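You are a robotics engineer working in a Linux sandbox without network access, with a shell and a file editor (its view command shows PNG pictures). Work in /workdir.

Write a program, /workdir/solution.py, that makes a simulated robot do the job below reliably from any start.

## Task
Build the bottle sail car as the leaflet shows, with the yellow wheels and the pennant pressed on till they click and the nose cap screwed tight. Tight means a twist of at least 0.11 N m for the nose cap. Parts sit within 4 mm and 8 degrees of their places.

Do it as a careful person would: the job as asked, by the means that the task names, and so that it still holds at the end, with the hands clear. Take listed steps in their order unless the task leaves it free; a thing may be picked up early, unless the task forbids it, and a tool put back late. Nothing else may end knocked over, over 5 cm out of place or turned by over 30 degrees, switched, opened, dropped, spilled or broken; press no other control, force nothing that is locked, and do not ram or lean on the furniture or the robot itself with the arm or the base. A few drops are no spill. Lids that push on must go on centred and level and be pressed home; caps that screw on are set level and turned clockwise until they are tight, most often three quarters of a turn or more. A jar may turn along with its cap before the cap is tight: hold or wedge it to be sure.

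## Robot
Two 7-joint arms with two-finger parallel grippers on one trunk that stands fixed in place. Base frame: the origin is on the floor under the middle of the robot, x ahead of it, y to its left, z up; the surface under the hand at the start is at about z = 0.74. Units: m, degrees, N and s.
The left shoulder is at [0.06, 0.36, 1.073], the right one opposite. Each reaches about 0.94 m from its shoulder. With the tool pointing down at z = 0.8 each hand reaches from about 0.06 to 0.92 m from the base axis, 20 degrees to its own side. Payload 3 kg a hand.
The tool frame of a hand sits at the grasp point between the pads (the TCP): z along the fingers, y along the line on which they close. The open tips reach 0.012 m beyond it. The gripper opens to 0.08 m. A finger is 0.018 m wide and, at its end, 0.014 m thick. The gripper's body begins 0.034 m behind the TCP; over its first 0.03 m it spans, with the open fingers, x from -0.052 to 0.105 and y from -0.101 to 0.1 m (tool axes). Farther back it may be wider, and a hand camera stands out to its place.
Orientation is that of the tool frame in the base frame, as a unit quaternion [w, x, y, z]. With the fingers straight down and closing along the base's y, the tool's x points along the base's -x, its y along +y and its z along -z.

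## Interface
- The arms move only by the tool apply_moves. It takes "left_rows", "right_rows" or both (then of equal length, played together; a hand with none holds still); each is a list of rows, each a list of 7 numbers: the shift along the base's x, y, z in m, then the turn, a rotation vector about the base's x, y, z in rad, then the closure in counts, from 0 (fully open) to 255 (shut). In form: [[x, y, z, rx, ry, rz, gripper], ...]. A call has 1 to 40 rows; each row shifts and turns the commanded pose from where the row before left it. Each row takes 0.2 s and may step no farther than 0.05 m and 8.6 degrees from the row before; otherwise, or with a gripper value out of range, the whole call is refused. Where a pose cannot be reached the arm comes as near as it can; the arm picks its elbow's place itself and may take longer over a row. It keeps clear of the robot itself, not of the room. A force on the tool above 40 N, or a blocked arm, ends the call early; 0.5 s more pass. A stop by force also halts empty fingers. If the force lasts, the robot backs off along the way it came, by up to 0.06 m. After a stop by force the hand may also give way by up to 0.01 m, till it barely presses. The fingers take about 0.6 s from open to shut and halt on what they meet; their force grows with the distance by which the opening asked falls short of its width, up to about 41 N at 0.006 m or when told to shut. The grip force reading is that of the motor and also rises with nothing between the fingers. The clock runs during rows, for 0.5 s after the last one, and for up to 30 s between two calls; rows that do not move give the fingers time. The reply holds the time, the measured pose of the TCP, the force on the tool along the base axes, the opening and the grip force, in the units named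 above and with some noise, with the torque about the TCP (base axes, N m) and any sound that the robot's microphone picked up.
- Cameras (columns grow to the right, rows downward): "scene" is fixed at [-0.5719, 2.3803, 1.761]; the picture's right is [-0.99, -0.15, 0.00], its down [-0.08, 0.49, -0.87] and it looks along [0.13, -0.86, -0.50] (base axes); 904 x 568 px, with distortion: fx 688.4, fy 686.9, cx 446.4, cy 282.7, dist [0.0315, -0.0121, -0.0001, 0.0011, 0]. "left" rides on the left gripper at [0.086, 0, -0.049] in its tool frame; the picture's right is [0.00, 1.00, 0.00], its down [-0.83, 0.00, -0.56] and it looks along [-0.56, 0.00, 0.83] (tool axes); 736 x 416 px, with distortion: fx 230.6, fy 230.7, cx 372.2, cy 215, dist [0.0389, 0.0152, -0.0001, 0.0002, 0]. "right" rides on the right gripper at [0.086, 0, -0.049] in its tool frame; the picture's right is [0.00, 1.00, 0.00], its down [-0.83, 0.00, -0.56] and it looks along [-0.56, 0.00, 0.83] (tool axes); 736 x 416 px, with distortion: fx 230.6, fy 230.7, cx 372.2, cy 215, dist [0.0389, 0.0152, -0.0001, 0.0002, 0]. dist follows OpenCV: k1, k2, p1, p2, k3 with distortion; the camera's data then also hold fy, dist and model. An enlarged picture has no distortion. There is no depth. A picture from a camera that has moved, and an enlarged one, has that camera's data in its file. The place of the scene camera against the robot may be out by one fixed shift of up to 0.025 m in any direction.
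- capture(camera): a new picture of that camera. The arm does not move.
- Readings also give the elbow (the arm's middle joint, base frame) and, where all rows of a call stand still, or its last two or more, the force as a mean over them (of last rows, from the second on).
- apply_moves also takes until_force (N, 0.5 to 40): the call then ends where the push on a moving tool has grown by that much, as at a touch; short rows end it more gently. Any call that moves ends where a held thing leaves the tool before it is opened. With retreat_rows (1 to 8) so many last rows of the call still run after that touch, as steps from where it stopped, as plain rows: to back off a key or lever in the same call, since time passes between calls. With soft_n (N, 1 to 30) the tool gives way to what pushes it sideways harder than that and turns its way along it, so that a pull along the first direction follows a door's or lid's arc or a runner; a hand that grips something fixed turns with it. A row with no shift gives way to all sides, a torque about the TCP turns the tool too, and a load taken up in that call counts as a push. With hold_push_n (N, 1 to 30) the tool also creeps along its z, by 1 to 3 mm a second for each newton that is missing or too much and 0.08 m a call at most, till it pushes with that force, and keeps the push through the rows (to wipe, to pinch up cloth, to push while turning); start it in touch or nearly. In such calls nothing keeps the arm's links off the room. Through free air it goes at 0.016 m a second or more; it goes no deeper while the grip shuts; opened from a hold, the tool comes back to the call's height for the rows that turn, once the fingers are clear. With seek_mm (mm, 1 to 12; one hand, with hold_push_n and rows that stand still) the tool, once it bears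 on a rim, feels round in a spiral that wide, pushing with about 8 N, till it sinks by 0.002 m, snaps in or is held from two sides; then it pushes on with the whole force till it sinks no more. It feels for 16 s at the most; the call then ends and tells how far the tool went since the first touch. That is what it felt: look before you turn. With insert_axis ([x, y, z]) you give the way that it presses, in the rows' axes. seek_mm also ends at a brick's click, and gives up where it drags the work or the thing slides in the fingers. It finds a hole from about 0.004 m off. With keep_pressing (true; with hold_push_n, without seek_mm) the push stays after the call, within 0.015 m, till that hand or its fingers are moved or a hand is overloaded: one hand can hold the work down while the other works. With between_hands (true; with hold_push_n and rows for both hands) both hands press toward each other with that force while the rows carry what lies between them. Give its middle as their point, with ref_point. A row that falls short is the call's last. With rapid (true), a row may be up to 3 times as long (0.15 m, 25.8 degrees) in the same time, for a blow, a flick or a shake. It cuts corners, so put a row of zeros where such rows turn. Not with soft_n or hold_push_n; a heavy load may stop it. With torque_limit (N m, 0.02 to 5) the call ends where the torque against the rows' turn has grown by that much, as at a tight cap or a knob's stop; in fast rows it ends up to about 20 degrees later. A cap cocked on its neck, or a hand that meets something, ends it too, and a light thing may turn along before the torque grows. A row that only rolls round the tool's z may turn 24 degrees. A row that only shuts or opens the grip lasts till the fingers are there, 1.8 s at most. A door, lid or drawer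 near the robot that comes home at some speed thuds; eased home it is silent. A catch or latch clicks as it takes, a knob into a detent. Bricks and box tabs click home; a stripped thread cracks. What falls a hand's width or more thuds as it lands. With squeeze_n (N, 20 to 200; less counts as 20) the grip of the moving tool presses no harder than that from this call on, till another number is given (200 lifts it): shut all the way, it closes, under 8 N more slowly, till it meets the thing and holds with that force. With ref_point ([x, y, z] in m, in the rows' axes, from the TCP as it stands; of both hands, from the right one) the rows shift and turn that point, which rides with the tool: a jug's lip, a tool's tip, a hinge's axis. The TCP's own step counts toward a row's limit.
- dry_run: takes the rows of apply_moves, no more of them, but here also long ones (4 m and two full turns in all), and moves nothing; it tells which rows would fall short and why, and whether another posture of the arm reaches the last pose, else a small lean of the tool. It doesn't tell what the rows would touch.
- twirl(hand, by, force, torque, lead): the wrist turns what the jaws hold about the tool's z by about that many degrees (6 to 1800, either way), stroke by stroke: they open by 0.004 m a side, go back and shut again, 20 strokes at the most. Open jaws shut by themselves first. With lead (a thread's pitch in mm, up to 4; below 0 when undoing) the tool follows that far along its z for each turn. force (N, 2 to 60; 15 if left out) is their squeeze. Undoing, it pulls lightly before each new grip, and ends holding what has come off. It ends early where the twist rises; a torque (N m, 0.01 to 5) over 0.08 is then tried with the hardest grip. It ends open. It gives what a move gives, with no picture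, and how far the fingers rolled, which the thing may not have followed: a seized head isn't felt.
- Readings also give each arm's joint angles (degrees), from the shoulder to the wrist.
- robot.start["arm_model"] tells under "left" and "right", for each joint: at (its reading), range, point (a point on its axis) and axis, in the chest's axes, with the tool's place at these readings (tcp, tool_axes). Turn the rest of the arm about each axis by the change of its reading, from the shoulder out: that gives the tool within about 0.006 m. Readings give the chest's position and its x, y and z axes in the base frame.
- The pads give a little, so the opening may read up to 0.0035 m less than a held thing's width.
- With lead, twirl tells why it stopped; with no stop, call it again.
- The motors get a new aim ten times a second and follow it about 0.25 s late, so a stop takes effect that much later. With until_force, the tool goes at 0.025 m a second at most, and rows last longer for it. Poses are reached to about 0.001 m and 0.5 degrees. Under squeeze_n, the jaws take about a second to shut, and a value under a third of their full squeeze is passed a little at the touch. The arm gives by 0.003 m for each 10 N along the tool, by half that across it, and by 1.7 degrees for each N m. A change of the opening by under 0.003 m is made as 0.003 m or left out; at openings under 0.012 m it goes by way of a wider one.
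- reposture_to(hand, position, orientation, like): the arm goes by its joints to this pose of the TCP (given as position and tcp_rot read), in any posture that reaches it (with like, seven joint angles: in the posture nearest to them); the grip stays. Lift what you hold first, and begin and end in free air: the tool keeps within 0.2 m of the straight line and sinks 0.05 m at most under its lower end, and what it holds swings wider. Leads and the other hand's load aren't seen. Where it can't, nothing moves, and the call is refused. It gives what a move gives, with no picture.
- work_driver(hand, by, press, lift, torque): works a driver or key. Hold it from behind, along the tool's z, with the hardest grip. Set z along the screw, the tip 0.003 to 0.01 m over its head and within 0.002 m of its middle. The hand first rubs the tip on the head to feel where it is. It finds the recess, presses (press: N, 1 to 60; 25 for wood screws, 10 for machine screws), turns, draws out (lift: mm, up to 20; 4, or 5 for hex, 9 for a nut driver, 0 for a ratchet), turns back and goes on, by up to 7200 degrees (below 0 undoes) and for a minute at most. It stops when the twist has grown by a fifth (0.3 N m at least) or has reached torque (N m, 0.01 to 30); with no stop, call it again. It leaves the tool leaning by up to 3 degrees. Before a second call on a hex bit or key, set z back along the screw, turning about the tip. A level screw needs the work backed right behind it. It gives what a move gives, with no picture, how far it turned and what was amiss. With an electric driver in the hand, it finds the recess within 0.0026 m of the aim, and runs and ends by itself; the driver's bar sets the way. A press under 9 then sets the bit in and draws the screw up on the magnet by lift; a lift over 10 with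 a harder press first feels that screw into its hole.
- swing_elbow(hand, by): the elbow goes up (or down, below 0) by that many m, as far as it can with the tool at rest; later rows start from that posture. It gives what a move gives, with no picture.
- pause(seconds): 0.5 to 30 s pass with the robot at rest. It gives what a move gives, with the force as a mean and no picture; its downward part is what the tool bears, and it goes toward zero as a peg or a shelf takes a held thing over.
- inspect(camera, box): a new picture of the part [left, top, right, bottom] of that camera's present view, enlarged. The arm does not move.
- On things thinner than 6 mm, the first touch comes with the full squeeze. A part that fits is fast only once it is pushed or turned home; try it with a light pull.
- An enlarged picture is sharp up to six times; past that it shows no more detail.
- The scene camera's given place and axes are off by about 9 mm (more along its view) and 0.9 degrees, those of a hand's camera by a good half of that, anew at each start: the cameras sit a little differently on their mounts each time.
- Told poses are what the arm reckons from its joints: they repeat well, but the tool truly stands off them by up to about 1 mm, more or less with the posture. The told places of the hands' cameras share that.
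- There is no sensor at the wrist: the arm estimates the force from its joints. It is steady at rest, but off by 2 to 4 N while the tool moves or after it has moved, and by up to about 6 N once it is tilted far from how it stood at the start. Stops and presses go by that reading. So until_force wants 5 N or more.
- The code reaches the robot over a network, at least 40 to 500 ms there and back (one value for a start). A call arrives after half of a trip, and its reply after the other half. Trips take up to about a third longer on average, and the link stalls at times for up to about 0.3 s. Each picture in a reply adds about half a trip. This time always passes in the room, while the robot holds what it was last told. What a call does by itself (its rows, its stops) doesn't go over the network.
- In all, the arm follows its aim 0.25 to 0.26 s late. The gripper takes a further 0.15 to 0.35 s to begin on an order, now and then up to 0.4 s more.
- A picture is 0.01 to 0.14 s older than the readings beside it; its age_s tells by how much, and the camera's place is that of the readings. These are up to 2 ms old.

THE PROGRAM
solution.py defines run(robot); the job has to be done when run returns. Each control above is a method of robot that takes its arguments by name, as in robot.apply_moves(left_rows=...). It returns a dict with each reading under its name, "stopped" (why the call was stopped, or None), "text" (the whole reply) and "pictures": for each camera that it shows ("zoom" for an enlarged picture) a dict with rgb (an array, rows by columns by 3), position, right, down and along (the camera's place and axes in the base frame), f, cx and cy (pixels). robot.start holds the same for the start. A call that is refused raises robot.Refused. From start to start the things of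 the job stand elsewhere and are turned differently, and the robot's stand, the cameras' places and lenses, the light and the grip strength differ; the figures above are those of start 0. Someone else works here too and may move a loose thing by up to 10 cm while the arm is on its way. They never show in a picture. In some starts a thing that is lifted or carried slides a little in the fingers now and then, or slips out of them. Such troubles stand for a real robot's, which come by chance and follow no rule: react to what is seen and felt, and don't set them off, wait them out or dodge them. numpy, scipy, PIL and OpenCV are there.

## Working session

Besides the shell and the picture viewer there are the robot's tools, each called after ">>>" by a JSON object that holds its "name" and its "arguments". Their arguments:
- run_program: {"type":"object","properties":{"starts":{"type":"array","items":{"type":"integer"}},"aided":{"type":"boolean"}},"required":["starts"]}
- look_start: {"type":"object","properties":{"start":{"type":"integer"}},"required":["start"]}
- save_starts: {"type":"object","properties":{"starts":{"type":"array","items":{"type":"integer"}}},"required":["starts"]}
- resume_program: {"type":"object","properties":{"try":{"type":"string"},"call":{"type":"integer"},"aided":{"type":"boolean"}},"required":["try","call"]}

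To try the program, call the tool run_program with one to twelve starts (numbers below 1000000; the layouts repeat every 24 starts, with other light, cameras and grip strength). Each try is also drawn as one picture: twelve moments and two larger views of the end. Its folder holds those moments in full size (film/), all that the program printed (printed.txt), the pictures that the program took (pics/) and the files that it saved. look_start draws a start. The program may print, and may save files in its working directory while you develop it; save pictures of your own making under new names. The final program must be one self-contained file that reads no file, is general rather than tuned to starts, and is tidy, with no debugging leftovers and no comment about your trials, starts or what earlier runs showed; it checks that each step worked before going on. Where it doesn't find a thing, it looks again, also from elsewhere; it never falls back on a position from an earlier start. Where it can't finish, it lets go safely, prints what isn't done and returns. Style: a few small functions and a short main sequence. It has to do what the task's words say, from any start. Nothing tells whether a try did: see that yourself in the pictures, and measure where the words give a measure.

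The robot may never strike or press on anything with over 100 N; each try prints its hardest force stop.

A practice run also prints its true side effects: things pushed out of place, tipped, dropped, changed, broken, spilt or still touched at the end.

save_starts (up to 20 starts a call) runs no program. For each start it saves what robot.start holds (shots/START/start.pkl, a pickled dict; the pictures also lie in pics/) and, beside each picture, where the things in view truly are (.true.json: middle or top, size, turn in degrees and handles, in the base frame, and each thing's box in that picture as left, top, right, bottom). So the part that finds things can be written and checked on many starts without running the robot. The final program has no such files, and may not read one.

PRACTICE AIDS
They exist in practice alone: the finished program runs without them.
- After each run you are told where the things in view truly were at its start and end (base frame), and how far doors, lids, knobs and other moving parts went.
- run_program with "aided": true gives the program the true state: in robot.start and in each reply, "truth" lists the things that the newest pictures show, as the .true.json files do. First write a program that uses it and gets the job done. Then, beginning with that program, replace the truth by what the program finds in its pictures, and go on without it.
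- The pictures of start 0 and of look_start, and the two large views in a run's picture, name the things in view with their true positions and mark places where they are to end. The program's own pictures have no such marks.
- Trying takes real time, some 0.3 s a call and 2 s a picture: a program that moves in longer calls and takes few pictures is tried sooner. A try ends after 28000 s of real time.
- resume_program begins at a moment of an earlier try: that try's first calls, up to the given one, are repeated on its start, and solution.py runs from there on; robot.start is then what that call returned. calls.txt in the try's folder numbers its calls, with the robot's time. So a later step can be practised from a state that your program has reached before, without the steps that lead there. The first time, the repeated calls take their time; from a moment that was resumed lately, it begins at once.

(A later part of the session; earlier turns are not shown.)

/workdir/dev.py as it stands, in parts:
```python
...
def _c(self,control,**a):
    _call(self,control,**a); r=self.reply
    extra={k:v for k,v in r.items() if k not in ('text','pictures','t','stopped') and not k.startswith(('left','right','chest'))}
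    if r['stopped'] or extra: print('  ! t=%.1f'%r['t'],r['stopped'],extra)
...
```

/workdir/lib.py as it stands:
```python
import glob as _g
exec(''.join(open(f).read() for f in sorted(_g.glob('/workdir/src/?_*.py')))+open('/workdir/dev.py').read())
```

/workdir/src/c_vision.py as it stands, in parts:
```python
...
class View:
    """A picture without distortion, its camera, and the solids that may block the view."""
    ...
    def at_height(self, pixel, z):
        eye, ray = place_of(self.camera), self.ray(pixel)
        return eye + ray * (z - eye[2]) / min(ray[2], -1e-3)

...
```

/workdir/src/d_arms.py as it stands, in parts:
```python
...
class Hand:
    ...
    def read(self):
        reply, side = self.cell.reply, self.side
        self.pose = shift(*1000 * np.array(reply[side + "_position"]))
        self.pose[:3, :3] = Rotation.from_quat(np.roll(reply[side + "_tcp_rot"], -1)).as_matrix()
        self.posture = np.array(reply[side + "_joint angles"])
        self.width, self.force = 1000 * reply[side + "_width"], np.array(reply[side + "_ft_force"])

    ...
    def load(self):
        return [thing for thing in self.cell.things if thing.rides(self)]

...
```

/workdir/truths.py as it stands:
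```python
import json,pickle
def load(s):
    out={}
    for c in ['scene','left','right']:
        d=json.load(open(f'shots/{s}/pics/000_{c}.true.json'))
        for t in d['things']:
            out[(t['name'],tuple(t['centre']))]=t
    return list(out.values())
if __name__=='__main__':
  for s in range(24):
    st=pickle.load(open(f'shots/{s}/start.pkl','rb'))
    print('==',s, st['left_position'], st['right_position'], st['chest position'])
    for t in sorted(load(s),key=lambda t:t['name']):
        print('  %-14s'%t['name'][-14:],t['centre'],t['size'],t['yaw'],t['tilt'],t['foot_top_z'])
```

>>> {"name": "run_program", "arguments": {"starts": [0,1,2,3,4,5], "aided": true}}

```text
start 0: the program ran to its end; ended at 13 s after 6 calls; force stops 0; side effects: none; picture: runs/011_start0/film.png
truly, at the start (base frame, m): car chassis middle [0.608, 0.142, 0.762], turned -125.0 degrees; wheel axle middle [0.575, 0.505, 0.77], turned -99.0 degrees; wheel axle middle [0.564, 0.431, 0.77], turned -99.0 degrees; body bottle middle [0.915, 0.446, 0.802], turned -50.0 degrees; sail mast middle [0.705, -0.248, 0.836], turned -88.0 degrees; striped sail middle [0.686, -0.129, 0.794], turned -88.0 degrees; tail fin middle [0.575, -0.231, 0.774], turned -88.0 degrees; cap wheel middle [0.697, 0.488, 0.77], turned -99.0 degrees; cap wheel middle [0.685, 0.414, 0.77], turned -99.0 degrees; nose cap middle [0.662, 0.55, 0.753], turned -45.0 degrees; mast pennant middle [0.663, -0.229, 0.754], turned 70.0 degrees; sail car second parts board middle [0.627, -0.171, 0.757], turned -88.0 degrees; sail car first parts board middle [0.616, 0.423, 0.756], turned -99.0 degrees
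truly, at the end (base frame, m): car chassis middle [0.608, 0.142, 0.762], turned -125.0 degrees; wheel axle middle [0.575, 0.505, 0.77], turned -99.0 degrees; wheel axle middle [0.564, 0.431, 0.77], turned -99.0 degrees; body bottle middle [0.915, 0.446, 0.802], turned -50.0 degrees; sail mast middle [0.705, -0.248, 0.836], turned -88.0 degrees; striped sail middle [0.686, -0.129, 0.794], turned -88.0 degrees; tail fin middle [0.575, -0.231, 0.774], turned -88.0 degrees; cap wheel middle [0.697, 0.488, 0.77], turned -99.0 degrees; cap wheel middle [0.685, 0.414, 0.77], turned -99.0 degrees; nose cap middle [0.662, 0.55, 0.753], turned -45.0 degrees; mast pennant middle [0.663, -0.229, 0.754], turned 70.0 degrees; sail car second parts board middle [0.627, -0.171, 0.757], turned -88.0 degrees
: 'cap wheel', 'centre': [0.685, 0.414, 0.77], 'size': [0.042, 0.042, 0.012], 'yaw': -99.0, 'tilt': 90, 'foot_top_z': [0.747, 0.792]}, {'name': 'nose cap', 'centre': [0.662, 0.55, 0.753], 'size': [0.032, 0.032, 0.013], 'yaw': -45.0, 'tilt': 25, 'foot_top_z': [0.737, 0.768]}, {'name': 'mast pennant', 'centre': [0.663, -0.229, 0.754], 'size': [0.042, 0.016, 0.04], 'yaw': 70.0, 'tilt': 90, 'foot_top_z': [0.742, 0.766]}, {'name': 'sail car first parts board', 'centre': [0.616, 0.423, 0.756], 'size': [0.25, 0.24, 0.032], 'yaw': -99.0, 'tilt': 0, 'foot_top_z': [0.74, 0.772]}, {'name': 'sail car second parts board', 'centre': [0.627, -0.171, 0.757], 'size': [0.25, 0.24, 0.035], 'yaw': -88.0, 'tilt': 0, 'foot_top_z': [0.74, 0.775]}]}
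  ! t=11.7 None {'truth': [{'name': 'car chassis', 'centre': [0.608, 0.142, 0.762], 'size': [0.2, 0.06, 0.043], 'yaw': -125.0, 'tilt': 0, 'foot_top_z': [0.74, 0.783]}, {'name': 'wheel axle', 'centre': [0.575, 0.505, 0.77], 'size': [0.042, 0.042, 0.084], 'yaw': -99.0, 'tilt': 90, 'foot_top_z': [0.749, 0.791]}, {'name': 'wheel axle', 'centre': [0.564, 0.431, 0.77], 'size': [0.042, 0.042, 0.084], 'yaw': -99.0, 'tilt': 90, 'foot_top_z': [0.749, 0.791]}, {'name': 'body bottle', 'centre': [0.915, 0.446, 0.802], 'size': [0.044, 0.044, 0.125], 'yaw': -50.0, 'tilt': 0, 'foot_top_z': [0.74, 0.865]}, {'name': 'sail mast', 'centre': [0.705, -0.248, 0.836], 'size': [0.015, 0.015, 0.175], 'yaw': -88.0, 'tilt': 0, 'foot_top_z': [0.749, 0.924]}, {'name': 'striped sail', 'centre': [0.686, -0.129, 0.794], 'size': [0.073, 0.013, 0.092], 'yaw': -88.0, 'tilt': 2, 'foot_top_z': [0.747, 0.841]}, {'name': 'tail fin', 'centre': [0.575, -0.231, 0.774], 'size': [0.044, 0.004, 0.05], 'yaw': -88.0, 'tilt': 0, 'foot_top_z': [0.749, 0.799]}, {'name': 'cap wheel', 'centre': [0.697, 0.488, 0.77], 'size': [0.042, 0.042, 0.012], 'yaw': -99.0, 'tilt': 90, 'foot_top_z': [0.747, 0.792]}, {'name': 'cap wheel', 'centre': [0.685, 0.414, 0.77], 'size': [0.042, 0.042, 0.012], 'yaw': -99.0, 'tilt': 90, 'foot_top_z': [0.747, 0.792]}, {'name': 'nose cap', 'centre': [0.662, 0.55, 0.753], 'size': [0.032, 0.032, 0.013], 'yaw': -45.0, 'tilt': 25, 'foot_top_z': [0.737, 0.768]}, {'name': 'mast pennant', 'centre': [0.663, -0.229, 0.754], 'size': [0.042, 0.016, 0.04], 'yaw': 70.0, 'tilt': 90, 'foot_top_z': [0.742, 0.766]}, {'name': 'sail car second parts board', 'centre': [0.627, -0.171, 0.757], 'size': [0.25, 0.24, 0.035], 'yaw': -88.0, 'tilt': 0, 'foot_top_z': [0.74, 0.775]}]}
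13 11.7

start 1: the program ran to its end; ended at 12 s after 6 calls; force stops 0; side effects: none; picture: runs/011_start1/film.png
truly, at the start (base frame, m): car chassis middle [0.685, 0.002, 0.762], turned -112.0 degrees; wheel axle middle [0.688, 0.356, 0.77], turned -98.0 degrees; wheel axle middle [0.677, 0.282, 0.77], turned -98.0 degrees; body bottle middle [0.547, 0.1, 0.802], turned -83.0 degrees; sail mast middle [0.752, -0.371, 0.837], turned -87.0 degrees; striped sail middle [0.733, -0.253, 0.794], turned -87.0 degrees; tail fin middle [0.623, -0.356, 0.774], turned -87.0 degrees; cap wheel middle [0.81, 0.34, 0.77], turned -98.0 degrees; cap wheel middle [0.799, 0.266, 0.77], turned -98.0 degrees; nose cap middle [0.555, 0.021, 0.746], turned 124.0 degrees; mast pennant middle [0.543, -0.118, 0.745], turned 3.0 degrees; sail car first parts board middle [0.73, 0.274, 0.756], turned -98.0 degrees; sail car second parts board middle [0.675, -0.295, 0.757], turned -87.0 degrees; leaflet middle [1.009, 0.022, 0.873], turned -84.0 degrees
truly, at the end (base frame, m): car chassis middle [0.685, 0.002, 0.762], turned -112.0 degrees; wheel axle middle [0.688, 0.356, 0.77], turned -98.0 degrees; wheel axle middle [0.677, 0.282, 0.77], turned -98.0 degrees; body bottle middle [0.547, 0.1, 0.802], turned -83.0 degrees; sail mast middle [0.752, -0.371, 0.837], turned -87.0 degrees; striped sail middle [0.733, -0.253, 0.794], turned -87.0 degrees; tail fin middle [0.623, -0.356, 0.774], turned -87.0 degrees; cap wheel middle [0.81, 0.34, 0.77], turned -98.0 degrees; cap wheel middle [0.799, 0.266, 0.77], turned -98.0 degrees; nose cap middle [0.555, 0.021, 0.746], turned 124.0 degrees; mast pennant middle [0.543, -0.118, 0.745], turned 3.0 degrees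; sail car second parts board middle [0.675, -0.295, 0.757], turned -87.0 degrees
, {'name': 'cap wheel', 'centre': [0.799, 0.266, 0.77], 'size': [0.042, 0.042, 0.012], 'yaw': -98.0, 'tilt': 90, 'foot_top_z': [0.747, 0.792]}, {'name': 'nose cap', 'centre': [0.555, 0.021, 0.746], 'size': [0.032, 0.032, 0.013], 'yaw': 124.0, 'tilt': 0, 'foot_top_z': [0.74, 0.753]}, {'name': 'mast pennant', 'centre': [0.543, -0.118, 0.745], 'size': [0.042, 0.016, 0.04], 'yaw': 3.0, 'tilt': 90, 'foot_top_z': [0.733, 0.757]}, {'name': 'sail car second parts board', 'centre': [0.675, -0.295, 0.757], 'size': [0.25, 0.24, 0.035], 'yaw': -87.0, 'tilt': 0, 'foot_top_z': [0.74, 0.775]}, {'name': 'sail car first parts board', 'centre': [0.73, 0.274, 0.756], 'size': [0.25, 0.24, 0.032], 'yaw': -98.0, 'tilt': 0, 'foot_top_z': [0.74, 0.772]}]}
  ! t=11.1 None {'truth': [{'name': 'car chassis', 'centre': [0.685, 0.002, 0.762], 'size': [0.2, 0.06, 0.043], 'yaw': -112.0, 'tilt': 0, 'foot_top_z': [0.74, 0.783]}, {'name': 'wheel axle', 'centre': [0.688, 0.356, 0.77], 'size': [0.042, 0.042, 0.084], 'yaw': -98.0, 'tilt': 90, 'foot_top_z': [0.749, 0.791]}, {'name': 'wheel axle', 'centre': [0.677, 0.282, 0.77], 'size': [0.042, 0.042, 0.084], 'yaw': -98.0, 'tilt': 90, 'foot_top_z': [0.749, 0.791]}, {'name': 'body bottle', 'centre': [0.547, 0.1, 0.802], 'size': [0.044, 0.044, 0.125], 'yaw': -83.0, 'tilt': 0, 'foot_top_z': [0.74, 0.865]}, {'name': 'sail mast', 'centre': [0.752, -0.371, 0.837], 'size': [0.015, 0.015, 0.175], 'yaw': -87.0, 'tilt': 1, 'foot_top_z': [0.749, 0.924]}, {'name': 'striped sail', 'centre': [0.733, -0.253, 0.794], 'size': [0.073, 0.013, 0.092], 'yaw': -87.0, 'tilt': 2, 'foot_top_z': [0.747, 0.841]}, {'name': 'tail fin', 'centre': [0.623, -0.356, 0.774], 'size': [0.044, 0.004, 0.05], 'yaw': -87.0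, 'tilt': 0, 'foot_top_z': [0.749, 0.799]}, {'name': 'cap wheel', 'centre': [0.81, 0.34, 0.77], 'size': [0.042, 0.042, 0.012], 'yaw': -98.0, 'tilt': 90, 'foot_top_z': [0.747, 0.792]}, {'name': 'cap wheel', 'centre': [0.799, 0.266, 0.77], 'size': [0.042, 0.042, 0.012], 'yaw': -98.0, 'tilt': 90, 'foot_top_z': [0.747, 0.792]}, {'name': 'nose cap', 'centre': [0.555, 0.021, 0.746], 'size': [0.032, 0.032, 0.013], 'yaw': 124.0, 'tilt': 0, 'foot_top_z': [0.74, 0.753]}, {'name': 'mast pennant', 'centre': [0.543, -0.118, 0.745], 'size': [0.042, 0.016, 0.04], 'yaw': 3.0, 'tilt': 90, 'foot_top_z': [0.733, 0.757]}, {'name': 'sail car second parts board', 'centre': [0.675, -0.295, 0.757], 'size': [0.25, 0.24, 0.035], 'yaw': -87.0, 'tilt': 0, 'foot_top_z': [0.74, 0.775]}]}
13 11.1

start 2: the program ran to its end; ended at 10 s after 6 calls; force stops 0; side effects: none; picture: runs/011_start2/film.png
truly, at the start (base frame, m): car chassis middle [0.679, 0.097, 0.762], turned -82.0 degrees; wheel axle middle [0.654, 0.455, 0.77], turned -103.0 degrees; wheel axle middle [0.637, 0.382, 0.77], turned -103.0 degrees; body bottle middle [0.588, 0.315, 0.811], turned 161.0 degrees; sail mast middle [0.721, -0.373, 0.837], turned -108.0 degrees; striped sail middle [0.746, -0.256, 0.794], turned -108.0 degrees; tail fin middle [0.606, -0.312, 0.774], turned -108.0 degrees; cap wheel middle [0.774, 0.428, 0.77], turned -103.0 degrees; cap wheel middle [0.757, 0.355, 0.77], turned -103.0 degrees; nose cap middle [0.572, 0.081, 0.746], turned 82.0 degrees; mast pennant middle [0.571, -0.051, 0.745], turned -133.0 degrees; sail car second parts board middle [0.677, -0.274, 0.757], turned -108.0 degrees; sail car first parts board middle [0.688, 0.37, 0.756], turned -103.0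 degrees
truly, at the end (base frame, m): car chassis middle [0.679, 0.097, 0.762], turned -82.0 degrees; wheel axle middle [0.654, 0.455, 0.77], turned -103.0 degrees; wheel axle middle [0.637, 0.382, 0.77], turned -103.0 degrees; body bottle middle [0.588, 0.315, 0.811], turned 161.0 degrees; sail mast middle [0.721, -0.373, 0.837], turned -108.0 degrees; striped sail middle [0.746, -0.256, 0.794], turned -108.0 degrees; tail fin middle [0.606, -0.312, 0.774], turned -108.0 degrees; cap wheel middle [0.774, 0.428, 0.77], turned -103.0 degrees; cap wheel middle [0.757, 0.355, 0.77], turned -103.0 degrees; nose cap middle [0.572, 0.081, 0.746], turned 82.0 degrees; mast pennant middle [0.571, -0.051, 0.745], turned -133.0 degrees; sail car second parts board middle [0.677, -0.274, 0.757], turned -108.0 degrees
el', 'centre': [0.757, 0.355, 0.77], 'size': [0.042, 0.042, 0.012], 'yaw': -103.0, 'tilt': 90, 'foot_top_z': [0.747, 0.792]}, {'name': 'nose cap', 'centre': [0.572, 0.081, 0.746], 'size': [0.032, 0.032, 0.013], 'yaw': 82.0, 'tilt': 0, 'foot_top_z': [0.74, 0.753]}, {'name': 'mast pennant', 'centre': [0.571, -0.051, 0.745], 'size': [0.042, 0.016, 0.04], 'yaw': -133.0, 'tilt': 90, 'foot_top_z': [0.733, 0.757]}, {'name': 'sail car first parts board', 'centre': [0.688, 0.37, 0.756], 'size': [0.25, 0.24, 0.032], 'yaw': -103.0, 'tilt': 0, 'foot_top_z': [0.74, 0.772]}, {'name': 'sail car second parts board', 'centre': [0.677, -0.274, 0.757], 'size': [0.25, 0.24, 0.035], 'yaw': -108.0, 'tilt': 0, 'foot_top_z': [0.74, 0.775]}]}
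  ! t=10.1 None {'truth': [{'name': 'car chassis', 'centre': [0.679, 0.097, 0.762], 'size': [0.2, 0.06, 0.043], 'yaw': -82.0, 'tilt': 0, 'foot_top_z': [0.74, 0.783]}, {'name': 'wheel axle', 'centre': [0.654, 0.455, 0.77], 'size': [0.042, 0.042, 0.084], 'yaw': -103.0, 'tilt': 90, 'foot_top_z': [0.749, 0.791]}, {'name': 'wheel axle', 'centre': [0.637, 0.382, 0.77], 'size': [0.042, 0.042, 0.084], 'yaw': -103.0, 'tilt': 90, 'foot_top_z': [0.749, 0.791]}, {'name': 'body bottle', 'centre': [0.588, 0.315, 0.811], 'size': [0.044, 0.044, 0.125], 'yaw': 161.0, 'tilt': 0, 'foot_top_z': [0.749, 0.874]}, {'name': 'sail mast', 'centre': [0.721, -0.373, 0.837], 'size': [0.015, 0.015, 0.175], 'yaw': -108.0, 'tilt': 1, 'foot_top_z': [0.749, 0.924]}, {'name': 'striped sail', 'centre': [0.746, -0.256, 0.794], 'size': [0.073, 0.013, 0.092], 'yaw': -108.0, 'tilt': 2, 'foot_top_z': [0.747, 0.841]}, {'name': 'tail fin', 'centre': [0.606, -0.312, 0.774], 'size': [0.044, 0.004, 0.05], 'yaw': -108.0, 'tilt': 0, 'foot_top_z': [0.749, 0.799]}, {'name': 'cap wheel', 'centre': [0.774, 0.428, 0.77], 'size': [0.042, 0.042, 0.012], 'yaw': -103.0, 'tilt': 90, 'foot_top_z': [0.747, 0.792]}, {'name': 'cap wheel', 'centre': [0.757, 0.355, 0.77], 'size': [0.042, 0.042, 0.012], 'yaw': -103.0, 'tilt': 90, 'foot_top_z': [0.747, 0.792]}, {'name': 'nose cap', 'centre': [0.572, 0.081, 0.746], 'size': [0.032, 0.032, 0.013], 'yaw': 82.0, 'tilt': 0, 'foot_top_z': [0.74, 0.753]}, {'name': 'mast pennant', 'centre': [0.571, -0.051, 0.745], 'size': [0.042, 0.016, 0.04], 'yaw': -133.0, 'tilt': 90, 'foot_top_z': [0.733, 0.757]}, {'name': 'sail car second parts board', 'centre': [0.677, -0.274, 0.757], 'size': [0.25, 0.24, 0.035], 'yaw': -108.0, 'tilt': 0, 'foot_top_z': [0.74, 0.775]}]}
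13 10.1

start 3: the program ran to its end; ended at 10 s after 6 calls; force stops 0; side effects: none; picture: runs/011_start3/film.png
truly, at the start (base frame, m): car chassis middle [0.753, 0.017, 0.762], turned -70.0 degrees; wheel axle middle [0.78, 0.355, 0.77], turned -95.0 degrees; wheel axle middle [0.773, 0.28, 0.77], turned -95.0 degrees; body bottle middle [0.646, 0.278, 0.802], turned 60.0 degrees; sail mast middle [0.835, -0.332, 0.837], turned -86.0 degrees; striped sail middle [0.813, -0.215, 0.794], turned -86.0 degrees; tail fin middle [0.706, -0.32, 0.774], turned -86.0 degrees; cap wheel middle [0.903, 0.346, 0.77], turned -95.0 degrees; cap wheel middle [0.896, 0.271, 0.77], turned -95.0 degrees; nose cap middle [0.744, 0.169, 0.755], turned -158.0 degrees; mast pennant middle [0.644, -0.126, 0.748], turned -163.0 degrees; sail car second parts board middle [0.756, -0.258, 0.757], turned -86.0 degrees; sail car first parts board middle [0.826, 0.276, 0.756], turned -95.0 degrees
truly, at the end (base frame, m): car chassis middle [0.753, 0.017, 0.762], turned -70.0 degrees; wheel axle middle [0.78, 0.355, 0.77], turned -95.0 degrees; wheel axle middle [0.773, 0.28, 0.77], turned -95.0 degrees; body bottle middle [0.646, 0.278, 0.802], turned 60.0 degrees; sail mast middle [0.835, -0.332, 0.837], turned -86.0 degrees; striped sail middle [0.813, -0.215, 0.794], turned -86.0 degrees; tail fin middle [0.706, -0.32, 0.774], turned -86.0 degrees; cap wheel middle [0.903, 0.346, 0.77], turned -95.0 degrees; cap wheel middle [0.896, 0.271, 0.77], turned -95.0 degrees; nose cap middle [0.744, 0.169, 0.755], turned -158.0 degrees; mast pennant middle [0.644, -0.126, 0.748], turned -163.0 degrees
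: 1, 'foot_top_z': [0.749, 0.924]}, {'name': 'striped sail', 'centre': [0.813, -0.215, 0.794], 'size': [0.073, 0.013, 0.092], 'yaw': -86.0, 'tilt': 2, 'foot_top_z': [0.747, 0.841]}, {'name': 'tail fin', 'centre': [0.706, -0.32, 0.774], 'size': [0.044, 0.004, 0.05], 'yaw': -86.0, 'tilt': 0, 'foot_top_z': [0.749, 0.799]}, {'name': 'cap wheel', 'centre': [0.903, 0.346, 0.77], 'size': [0.042, 0.042, 0.012], 'yaw': -95.0, 'tilt': 90, 'foot_top_z': [0.747, 0.792]}, {'name': 'cap wheel', 'centre': [0.896, 0.271, 0.77], 'size': [0.042, 0.042, 0.012], 'yaw': -95.0, 'tilt': 90, 'foot_top_z': [0.747, 0.792]}, {'name': 'nose cap', 'centre': [0.744, 0.169, 0.755], 'size': [0.032, 0.032, 0.013], 'yaw': -158.0, 'tilt': 0, 'foot_top_z': [0.749, 0.762]}, {'name': 'mast pennant', 'centre': [0.644, -0.126, 0.748], 'size': [0.042, 0.016, 0.04], 'yaw': -163.0, 'tilt': 113, 'foot_top_z': [0.73, 0.766]}]}
  ! t=10.2 None {'truth': [{'name': 'car chassis', 'centre': [0.753, 0.017, 0.762], 'size': [0.2, 0.06, 0.043], 'yaw': -70.0, 'tilt': 0, 'foot_top_z': [0.74, 0.783]}, {'name': 'wheel axle', 'centre': [0.78, 0.355, 0.77], 'size': [0.042, 0.042, 0.084], 'yaw': -95.0, 'tilt': 90, 'foot_top_z': [0.749, 0.791]}, {'name': 'wheel axle', 'centre': [0.773, 0.28, 0.77], 'size': [0.042, 0.042, 0.084], 'yaw': -95.0, 'tilt': 90, 'foot_top_z': [0.749, 0.791]}, {'name': 'body bottle', 'centre': [0.646, 0.278, 0.802], 'size': [0.044, 0.044, 0.125], 'yaw': 60.0, 'tilt': 0, 'foot_top_z': [0.74, 0.865]}, {'name': 'sail mast', 'centre': [0.835, -0.332, 0.837], 'size': [0.015, 0.015, 0.175], 'yaw': -86.0, 'tilt': 1, 'foot_top_z': [0.749, 0.924]}, {'name': 'striped sail', 'centre': [0.813, -0.215, 0.794], 'size': [0.073, 0.013, 0.092], 'yaw': -86.0, 'tilt': 2, 'foot_top_z': [0.747, 0.841]}, {'name': 'tail fin', 'centre':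 [0.706, -0.32, 0.774], 'size': [0.044, 0.004, 0.05], 'yaw': -86.0, 'tilt': 0, 'foot_top_z': [0.749, 0.799]}, {'name': 'cap wheel', 'centre': [0.903, 0.346, 0.77], 'size': [0.042, 0.042, 0.012], 'yaw': -95.0, 'tilt': 90, 'foot_top_z': [0.747, 0.792]}, {'name': 'cap wheel', 'centre': [0.896, 0.271, 0.77], 'size': [0.042, 0.042, 0.012], 'yaw': -95.0, 'tilt': 90, 'foot_top_z': [0.747, 0.792]}, {'name': 'nose cap', 'centre': [0.744, 0.169, 0.755], 'size': [0.032, 0.032, 0.013], 'yaw': -158.0, 'tilt': 0, 'foot_top_z': [0.749, 0.762]}, {'name': 'mast pennant', 'centre': [0.644, -0.126, 0.748], 'size': [0.042, 0.016, 0.04], 'yaw': -163.0, 'tilt': 113, 'foot_top_z': [0.73, 0.766]}]}
11 10.2

start 4: the program ran to its end; ended at 12 s after 6 calls; force stops 0; side effects: none; picture: runs/011_start4/film.png
truly, at the start (base frame, m): car chassis middle [0.743, -0.05, 0.762], turned -87.0 degrees; wheel axle middle [0.666, 0.354, 0.77], turned -92.0 degrees; wheel axle middle [0.663, 0.279, 0.77], turned -92.0 degrees; body bottle middle [0.869, 0.1, 0.802], turned -154.0 degrees; sail mast middle [0.837, -0.418, 0.836], turned -86.0 degrees; striped sail middle [0.814, -0.301, 0.794], turned -86.0 degrees; tail fin middle [0.706, -0.405, 0.774], turned -86.0 degrees; cap wheel middle [0.789, 0.351, 0.77], turned -92.0 degrees; cap wheel middle [0.786, 0.276, 0.77], turned -92.0 degrees; nose cap middle [0.815, 0.205, 0.755], turned -21.0 degrees; mast pennant middle [0.791, -0.21, 0.75], turned -20.0 degrees; sail car first parts board middle [0.716, 0.277, 0.756], turned -92.0 degrees; sail car second parts board middle [0.756, -0.344, 0.757], turned -86.0 degrees
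truly, at the end (base frame, m): car chassis middle [0.743, -0.05, 0.762], turned -87.0 degrees; wheel axle middle [0.666, 0.354, 0.77], turned -92.0 degrees; wheel axle middle [0.663, 0.279, 0.77], turned -92.0 degrees; body bottle middle [0.869, 0.1, 0.802], turned -154.0 degrees; sail mast middle [0.837, -0.418, 0.836], turned -86.0 degrees; striped sail middle [0.814, -0.301, 0.794], turned -86.0 degrees; tail fin middle [0.706, -0.405, 0.774], turned -86.0 degrees; cap wheel middle [0.789, 0.351, 0.77], turned -92.0 degrees; cap wheel middle [0.786, 0.276, 0.77], turned -92.0 degrees; nose cap middle [0.815, 0.205, 0.755], turned -21.0 degrees; mast pennant middle [0.791, -0.21, 0.75], turned -20.0 degrees; sail car second parts board middle [0.756, -0.344, 0.757], turned -86.0 degrees
'name': 'cap wheel', 'centre': [0.786, 0.276, 0.77], 'size': [0.042, 0.042, 0.012], 'yaw': -92.0, 'tilt': 90, 'foot_top_z': [0.747, 0.792]}, {'name': 'nose cap', 'centre': [0.815, 0.205, 0.755], 'size': [0.032, 0.032, 0.013], 'yaw': -21.0, 'tilt': 0, 'foot_top_z': [0.749, 0.762]}, {'name': 'mast pennant', 'centre': [0.791, -0.21, 0.75], 'size': [0.042, 0.016, 0.04], 'yaw': -20.0, 'tilt': 85, 'foot_top_z': [0.739, 0.76]}, {'name': 'sail car first parts board', 'centre': [0.716, 0.277, 0.756], 'size': [0.25, 0.24, 0.032], 'yaw': -92.0, 'tilt': 0, 'foot_top_z': [0.74, 0.772]}, {'name': 'sail car second parts board', 'centre': [0.756, -0.344, 0.757], 'size': [0.25, 0.24, 0.035], 'yaw': -86.0, 'tilt': 0, 'foot_top_z': [0.74, 0.775]}]}
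  ! t=11.3 None {'truth': [{'name': 'car chassis', 'centre': [0.743, -0.05, 0.762], 'size': [0.2, 0.06, 0.043], 'yaw': -87.0, 'tilt': 0, 'foot_top_z': [0.74, 0.783]}, {'name': 'wheel axle', 'centre': [0.666, 0.354, 0.77], 'size': [0.042, 0.042, 0.084], 'yaw': -92.0, 'tilt': 90, 'foot_top_z': [0.749, 0.791]}, {'name': 'wheel axle', 'centre': [0.663, 0.279, 0.77], 'size': [0.042, 0.042, 0.084], 'yaw': -92.0, 'tilt': 90, 'foot_top_z': [0.749, 0.791]}, {'name': 'body bottle', 'centre': [0.869, 0.1, 0.802], 'size': [0.044, 0.044, 0.125], 'yaw': -154.0, 'tilt': 0, 'foot_top_z': [0.74, 0.865]}, {'name': 'sail mast', 'centre': [0.837, -0.418, 0.836], 'size': [0.015, 0.015, 0.175], 'yaw': -86.0, 'tilt': 0, 'foot_top_z': [0.749, 0.924]}, {'name': 'striped sail', 'centre': [0.814, -0.301, 0.794], 'size': [0.073, 0.013, 0.092], 'yaw': -86.0, 'tilt': 2, 'foot_top_z': [0.747, 0.841]}, {'name': 'tail fin', 'centre': [0.706, -0.405, 0.774], 'size': [0.044, 0.004, 0.05], 'yaw': -86.0, 'tilt': 0, 'foot_top_z': [0.749, 0.799]}, {'name': 'cap wheel', 'centre': [0.789, 0.351, 0.77], 'size': [0.042, 0.042, 0.012], 'yaw': -92.0, 'tilt': 90, 'foot_top_z': [0.747, 0.792]}, {'name': 'cap wheel', 'centre': [0.786, 0.276, 0.77], 'size': [0.042, 0.042, 0.012], 'yaw': -92.0, 'tilt': 90, 'foot_top_z': [0.747, 0.792]}, {'name': 'nose cap', 'centre': [0.815, 0.205, 0.755], 'size': [0.032, 0.032, 0.013], 'yaw': -21.0, 'tilt': 0, 'foot_top_z': [0.749, 0.762]}, {'name': 'mast pennant', 'centre': [0.791, -0.21, 0.75], 'size': [0.042, 0.016, 0.04], 'yaw': -20.0, 'tilt': 85, 'foot_top_z': [0.739, 0.76]}, {'name': 'sail car second parts board', 'centre': [0.756, -0.344, 0.757], 'size': [0.25, 0.24, 0.035], 'yaw': -86.0, 'tilt': 0, 'foot_top_z': [0.74, 0.775]}]}
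13 11.3

start 5: the program ran to its end; ended at 11 s after 6 calls; force stops 0; side effects: none; picture: runs/011_start5/film.png
truly, at the start (base frame, m): car chassis middle [0.724, 0.04, 0.762], turned -76.0 degrees; wheel axle middle [0.706, 0.388, 0.77], turned -91.0 degrees; wheel axle middle [0.705, 0.313, 0.77], turned -91.0 degrees; body bottle middle [0.593, 0.221, 0.802], turned -72.0 degrees; sail mast middle [0.81, -0.301, 0.837], turned -92.0 degrees; striped sail middle [0.8, -0.182, 0.794], turned -92.0 degrees; tail fin middle [0.682, -0.276, 0.774], turned -92.0 degrees; cap wheel middle [0.829, 0.389, 0.77], turned -91.0 degrees; cap wheel middle [0.828, 0.314, 0.77], turned -91.0 degrees; nose cap middle [0.902, 0.514, 0.746], turned -29.0 degrees; mast pennant middle [0.637, -0.123, 0.754], turned -23.0 degrees; sail car second parts board middle [0.739, -0.219, 0.757], turned -92.0 degrees
truly, at the end (base frame, m): car chassis middle [0.724, 0.04, 0.762], turned -76.0 degrees; wheel axle middle [0.706, 0.388, 0.77], turned -91.0 degrees; wheel axle middle [0.705, 0.313, 0.77], turned -91.0 degrees; body bottle middle [0.593, 0.221, 0.802], turned -72.0 degrees; sail mast middle [0.81, -0.301, 0.837], turned -92.0 degrees; striped sail middle [0.8, -0.182, 0.794], turned -92.0 degrees; tail fin middle [0.682, -0.276, 0.774], turned -92.0 degrees; cap wheel middle [0.829, 0.389, 0.77], turned -91.0 degrees; cap wheel middle [0.828, 0.314, 0.77], turned -91.0 degrees; nose cap middle [0.902, 0.514, 0.746], turned -29.0 degrees; mast pennant middle [0.637, -0.123, 0.754], turned -23.0 degrees
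'foot_top_z': [0.747, 0.841]}, {'name': 'tail fin', 'centre': [0.682, -0.276, 0.774], 'size': [0.044, 0.004, 0.05], 'yaw': -92.0, 'tilt': 0, 'foot_top_z': [0.749, 0.799]}, {'name': 'cap wheel', 'centre': [0.829, 0.389, 0.77], 'size': [0.042, 0.042, 0.012], 'yaw': -91.0, 'tilt': 90, 'foot_top_z': [0.747, 0.792]}, {'name': 'cap wheel', 'centre': [0.828, 0.314, 0.77], 'size': [0.042, 0.042, 0.012], 'yaw': -91.0, 'tilt': 90, 'foot_top_z': [0.747, 0.792]}, {'name': 'nose cap', 'centre': [0.902, 0.514, 0.746], 'size': [0.032, 0.032, 0.013], 'yaw': -29.0, 'tilt': 0, 'foot_top_z': [0.74, 0.753]}, {'name': 'mast pennant', 'centre': [0.637, -0.123, 0.754], 'size': [0.042, 0.016, 0.04], 'yaw': -23.0, 'tilt': 90, 'foot_top_z': [0.742, 0.766]}, {'name': 'sail car first parts board', 'centre': [0.758, 0.313, 0.756], 'size': [0.25, 0.24, 0.032], 'yaw': -91.0, 'tilt': 0, 'foot_top_z': [0.74, 0.772]}]}
  ! t=10.4 None {'truth': [{'name': 'car chassis', 'centre': [0.724, 0.04, 0.762], 'size': [0.2, 0.06, 0.043], 'yaw': -76.0, 'tilt': 0, 'foot_top_z': [0.74, 0.783]}, {'name': 'wheel axle', 'centre': [0.706, 0.388, 0.77], 'size': [0.042, 0.042, 0.084], 'yaw': -91.0, 'tilt': 90, 'foot_top_z': [0.749, 0.791]}, {'name': 'wheel axle', 'centre': [0.705, 0.313, 0.77], 'size': [0.042, 0.042, 0.084], 'yaw': -91.0, 'tilt': 90, 'foot_top_z': [0.749, 0.791]}, {'name': 'body bottle', 'centre': [0.593, 0.221, 0.802], 'size': [0.044, 0.044, 0.125], 'yaw': -72.0, 'tilt': 0, 'foot_top_z': [0.74, 0.865]}, {'name': 'sail mast', 'centre': [0.81, -0.301, 0.837], 'size': [0.015, 0.015, 0.175], 'yaw': -92.0, 'tilt': 1, 'foot_top_z': [0.749, 0.924]}, {'name': 'striped sail', 'centre': [0.8, -0.182, 0.794], 'size': [0.073, 0.013, 0.092], 'yaw': -92.0, 'tilt': 2, 'foot_top_z': [0.747, 0.841]}, {'name': 'tail fin',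 'centre': [0.682, -0.276, 0.774], 'size': [0.044, 0.004, 0.05], 'yaw': -92.0, 'tilt': 0, 'foot_top_z': [0.749, 0.799]}, {'name': 'cap wheel', 'centre': [0.829, 0.389, 0.77], 'size': [0.042, 0.042, 0.012], 'yaw': -91.0, 'tilt': 90, 'foot_top_z': [0.747, 0.792]}, {'name': 'cap wheel', 'centre': [0.828, 0.314, 0.77], 'size': [0.042, 0.042, 0.012], 'yaw': -91.0, 'tilt': 90, 'foot_top_z': [0.747, 0.792]}, {'name': 'nose cap', 'centre': [0.902, 0.514, 0.746], 'size': [0.032, 0.032, 0.013], 'yaw': -29.0, 'tilt': 0, 'foot_top_z': [0.74, 0.753]}, {'name': 'mast pennant', 'centre': [0.637, -0.123, 0.754], 'size': [0.042, 0.016, 0.04], 'yaw': -23.0, 'tilt': 90, 'foot_top_z': [0.742, 0.766]}]}
12 10.4
```

```bash
cd /workdir; ls -la --time-style=full-iso runs/*/survey.pkl runs/01*/pics/000_left.png
```

```text
-rw-r--r-- 1 agent agent  409432 1970-01-01 00:00:00.000000000 +0000 runs/011_start0/pics/000_left.png
-rw-r--r-- 1 agent agent 2759222 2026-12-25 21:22:08.235991030 +0000 runs/011_start0/survey.pkl
-rw-r--r-- 1 agent agent  454773 1970-01-01 00:00:00.000000000 +0000 runs/011_start1/pics/000_left.png
-rw-r--r-- 1 agent agent 2759222 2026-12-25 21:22:33.187587139 +0000 runs/011_start1/survey.pkl
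-rw-r--r-- 1 agent agent  390202 1970-01-01 00:00:00.000000000 +0000 runs/011_start2/pics/000_left.png
-rw-r--r-- 1 agent agent 2759222 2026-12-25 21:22:31.888741646 +0000 runs/011_start2/survey.pkl
-rw-r--r-- 1 agent agent  496107 1970-01-01 00:00:00.000000000 +0000 runs/011_start3/pics/000_left.png
-rw-r--r-- 1 agent agent 2758904 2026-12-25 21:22:07.951042900 +0000 runs/011_start3/survey.pkl
-rw-r--r-- 1 agent agent  355069 1970-01-01 00:00:00.000000000 +0000 runs/011_start4/pics/000_left.png
-rw-r--r-- 1 agent agent 2759222 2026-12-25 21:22:09.608346206 +0000 runs/011_start4/survey.pkl
-rw-r--r-- 1 agent agent  401963 1970-01-01 00:00:00.000000000 +0000 runs/011_start5/pics/000_left.png
-rw-r--r-- 1 agent agent 2759081 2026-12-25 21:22:07.931042900 +0000 runs/011_start5/survey.pkl
```

```bash
cd /workdir && sed -i "s/k not in ('text','pictures','t','stopped')/k not in ('text','pictures','t','stopped','truth')/" dev.py && python - <<'EOF'
import pickle,numpy as np,cv2
rows=[]
for s in (0,3,4):
    out,tr=pickle.load(open(f'runs/011_start{s}/survey.pkl','rb'))
    rows.append(np.hstack([o[3]['rgb'][::-1,::-1] for o in out[:2]]))
out,tr=pickle.load(open(f'runs/011_start5/survey.pkl','rb'))
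rows.append(np.hstack([o[3]['rgb'][::-1,::-1] for o in out[::2]]))
cv2.imwrite('/tmp/m.png',np.vstack(rows)[...,::-1])
EOF
```

```text
(no output)
```

View /tmp/m.png

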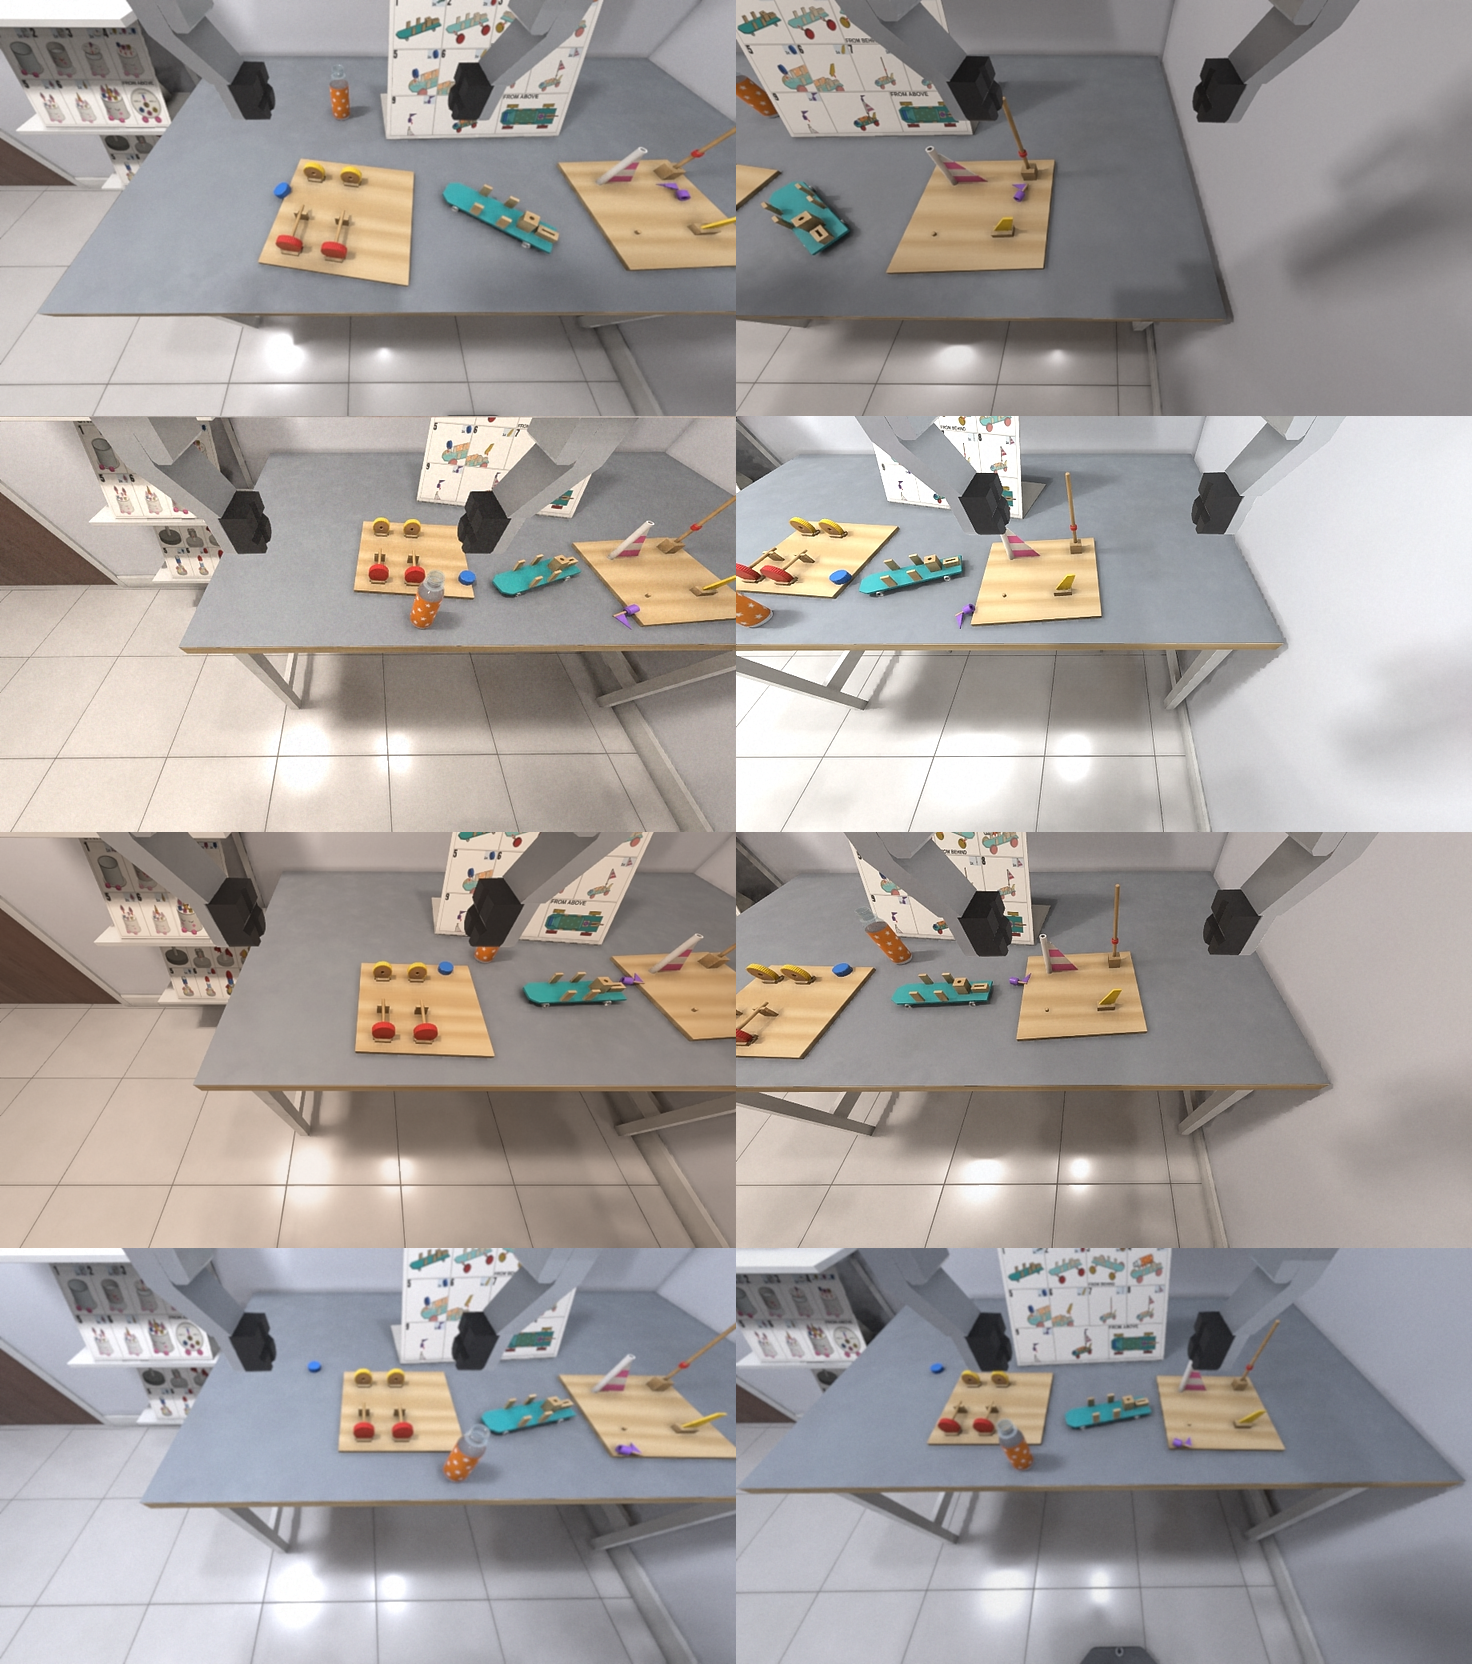

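```bash
cd /workdir && cat > /tmp/a.py <<'EOF'
exec(open('/workdir/lib.py').read())
import truths
def P(s,i,u,v):
    out,tr=pickle.load(open(f'runs/011_start{s}/survey.pkl','rb')); vw=View(out[i][3]); return vw.at_height((735-u,415-v),740)
for s,pts in {0:[(0,41,314),(1,496,319),(1,424,57),(0,215,57)],3:[(0,180,231),(1,549,226),(1,458,38)],4:[(0,195,253),(1,594,252),(1,474,40)],5:[(0,142,254),(2,726,233),(2,555,45)]}.items():
    print(s,[P(s,*p)[:2] for p in pts],[t['centre'] for t in truths.load(s) if 'chassis' in t['name'] or 'second' in t['name']])
EOF
python /tmp/a.py
```

```text
0 [array([444.1, 870.2]), array([ 438.9, -583.7]), array([1224.8, -587.9]), array([1225. ,  885.2])] [[0.608, 0.142, 0.762], [0.627, -0.171, 0.757]]
3 [array([581. , 720.1]), array([ 591.6, -728.9]), array([1362.9, -734. ])] [[0.753, 0.017, 0.762], [0.756, -0.258, 0.757]]
4 [array([538.8, 675.3]), array([ 542.3, -785.7]), array([1348.5, -787.1])] [[0.743, -0.05, 0.762], [0.756, -0.344, 0.757]]
5 [array([539.3, 769.4]), array([ 550.1, -659.3]), array([1359.3, -681.3])] [[0.724, 0.04, 0.762], [0.739, -0.219, 0.757]]
```

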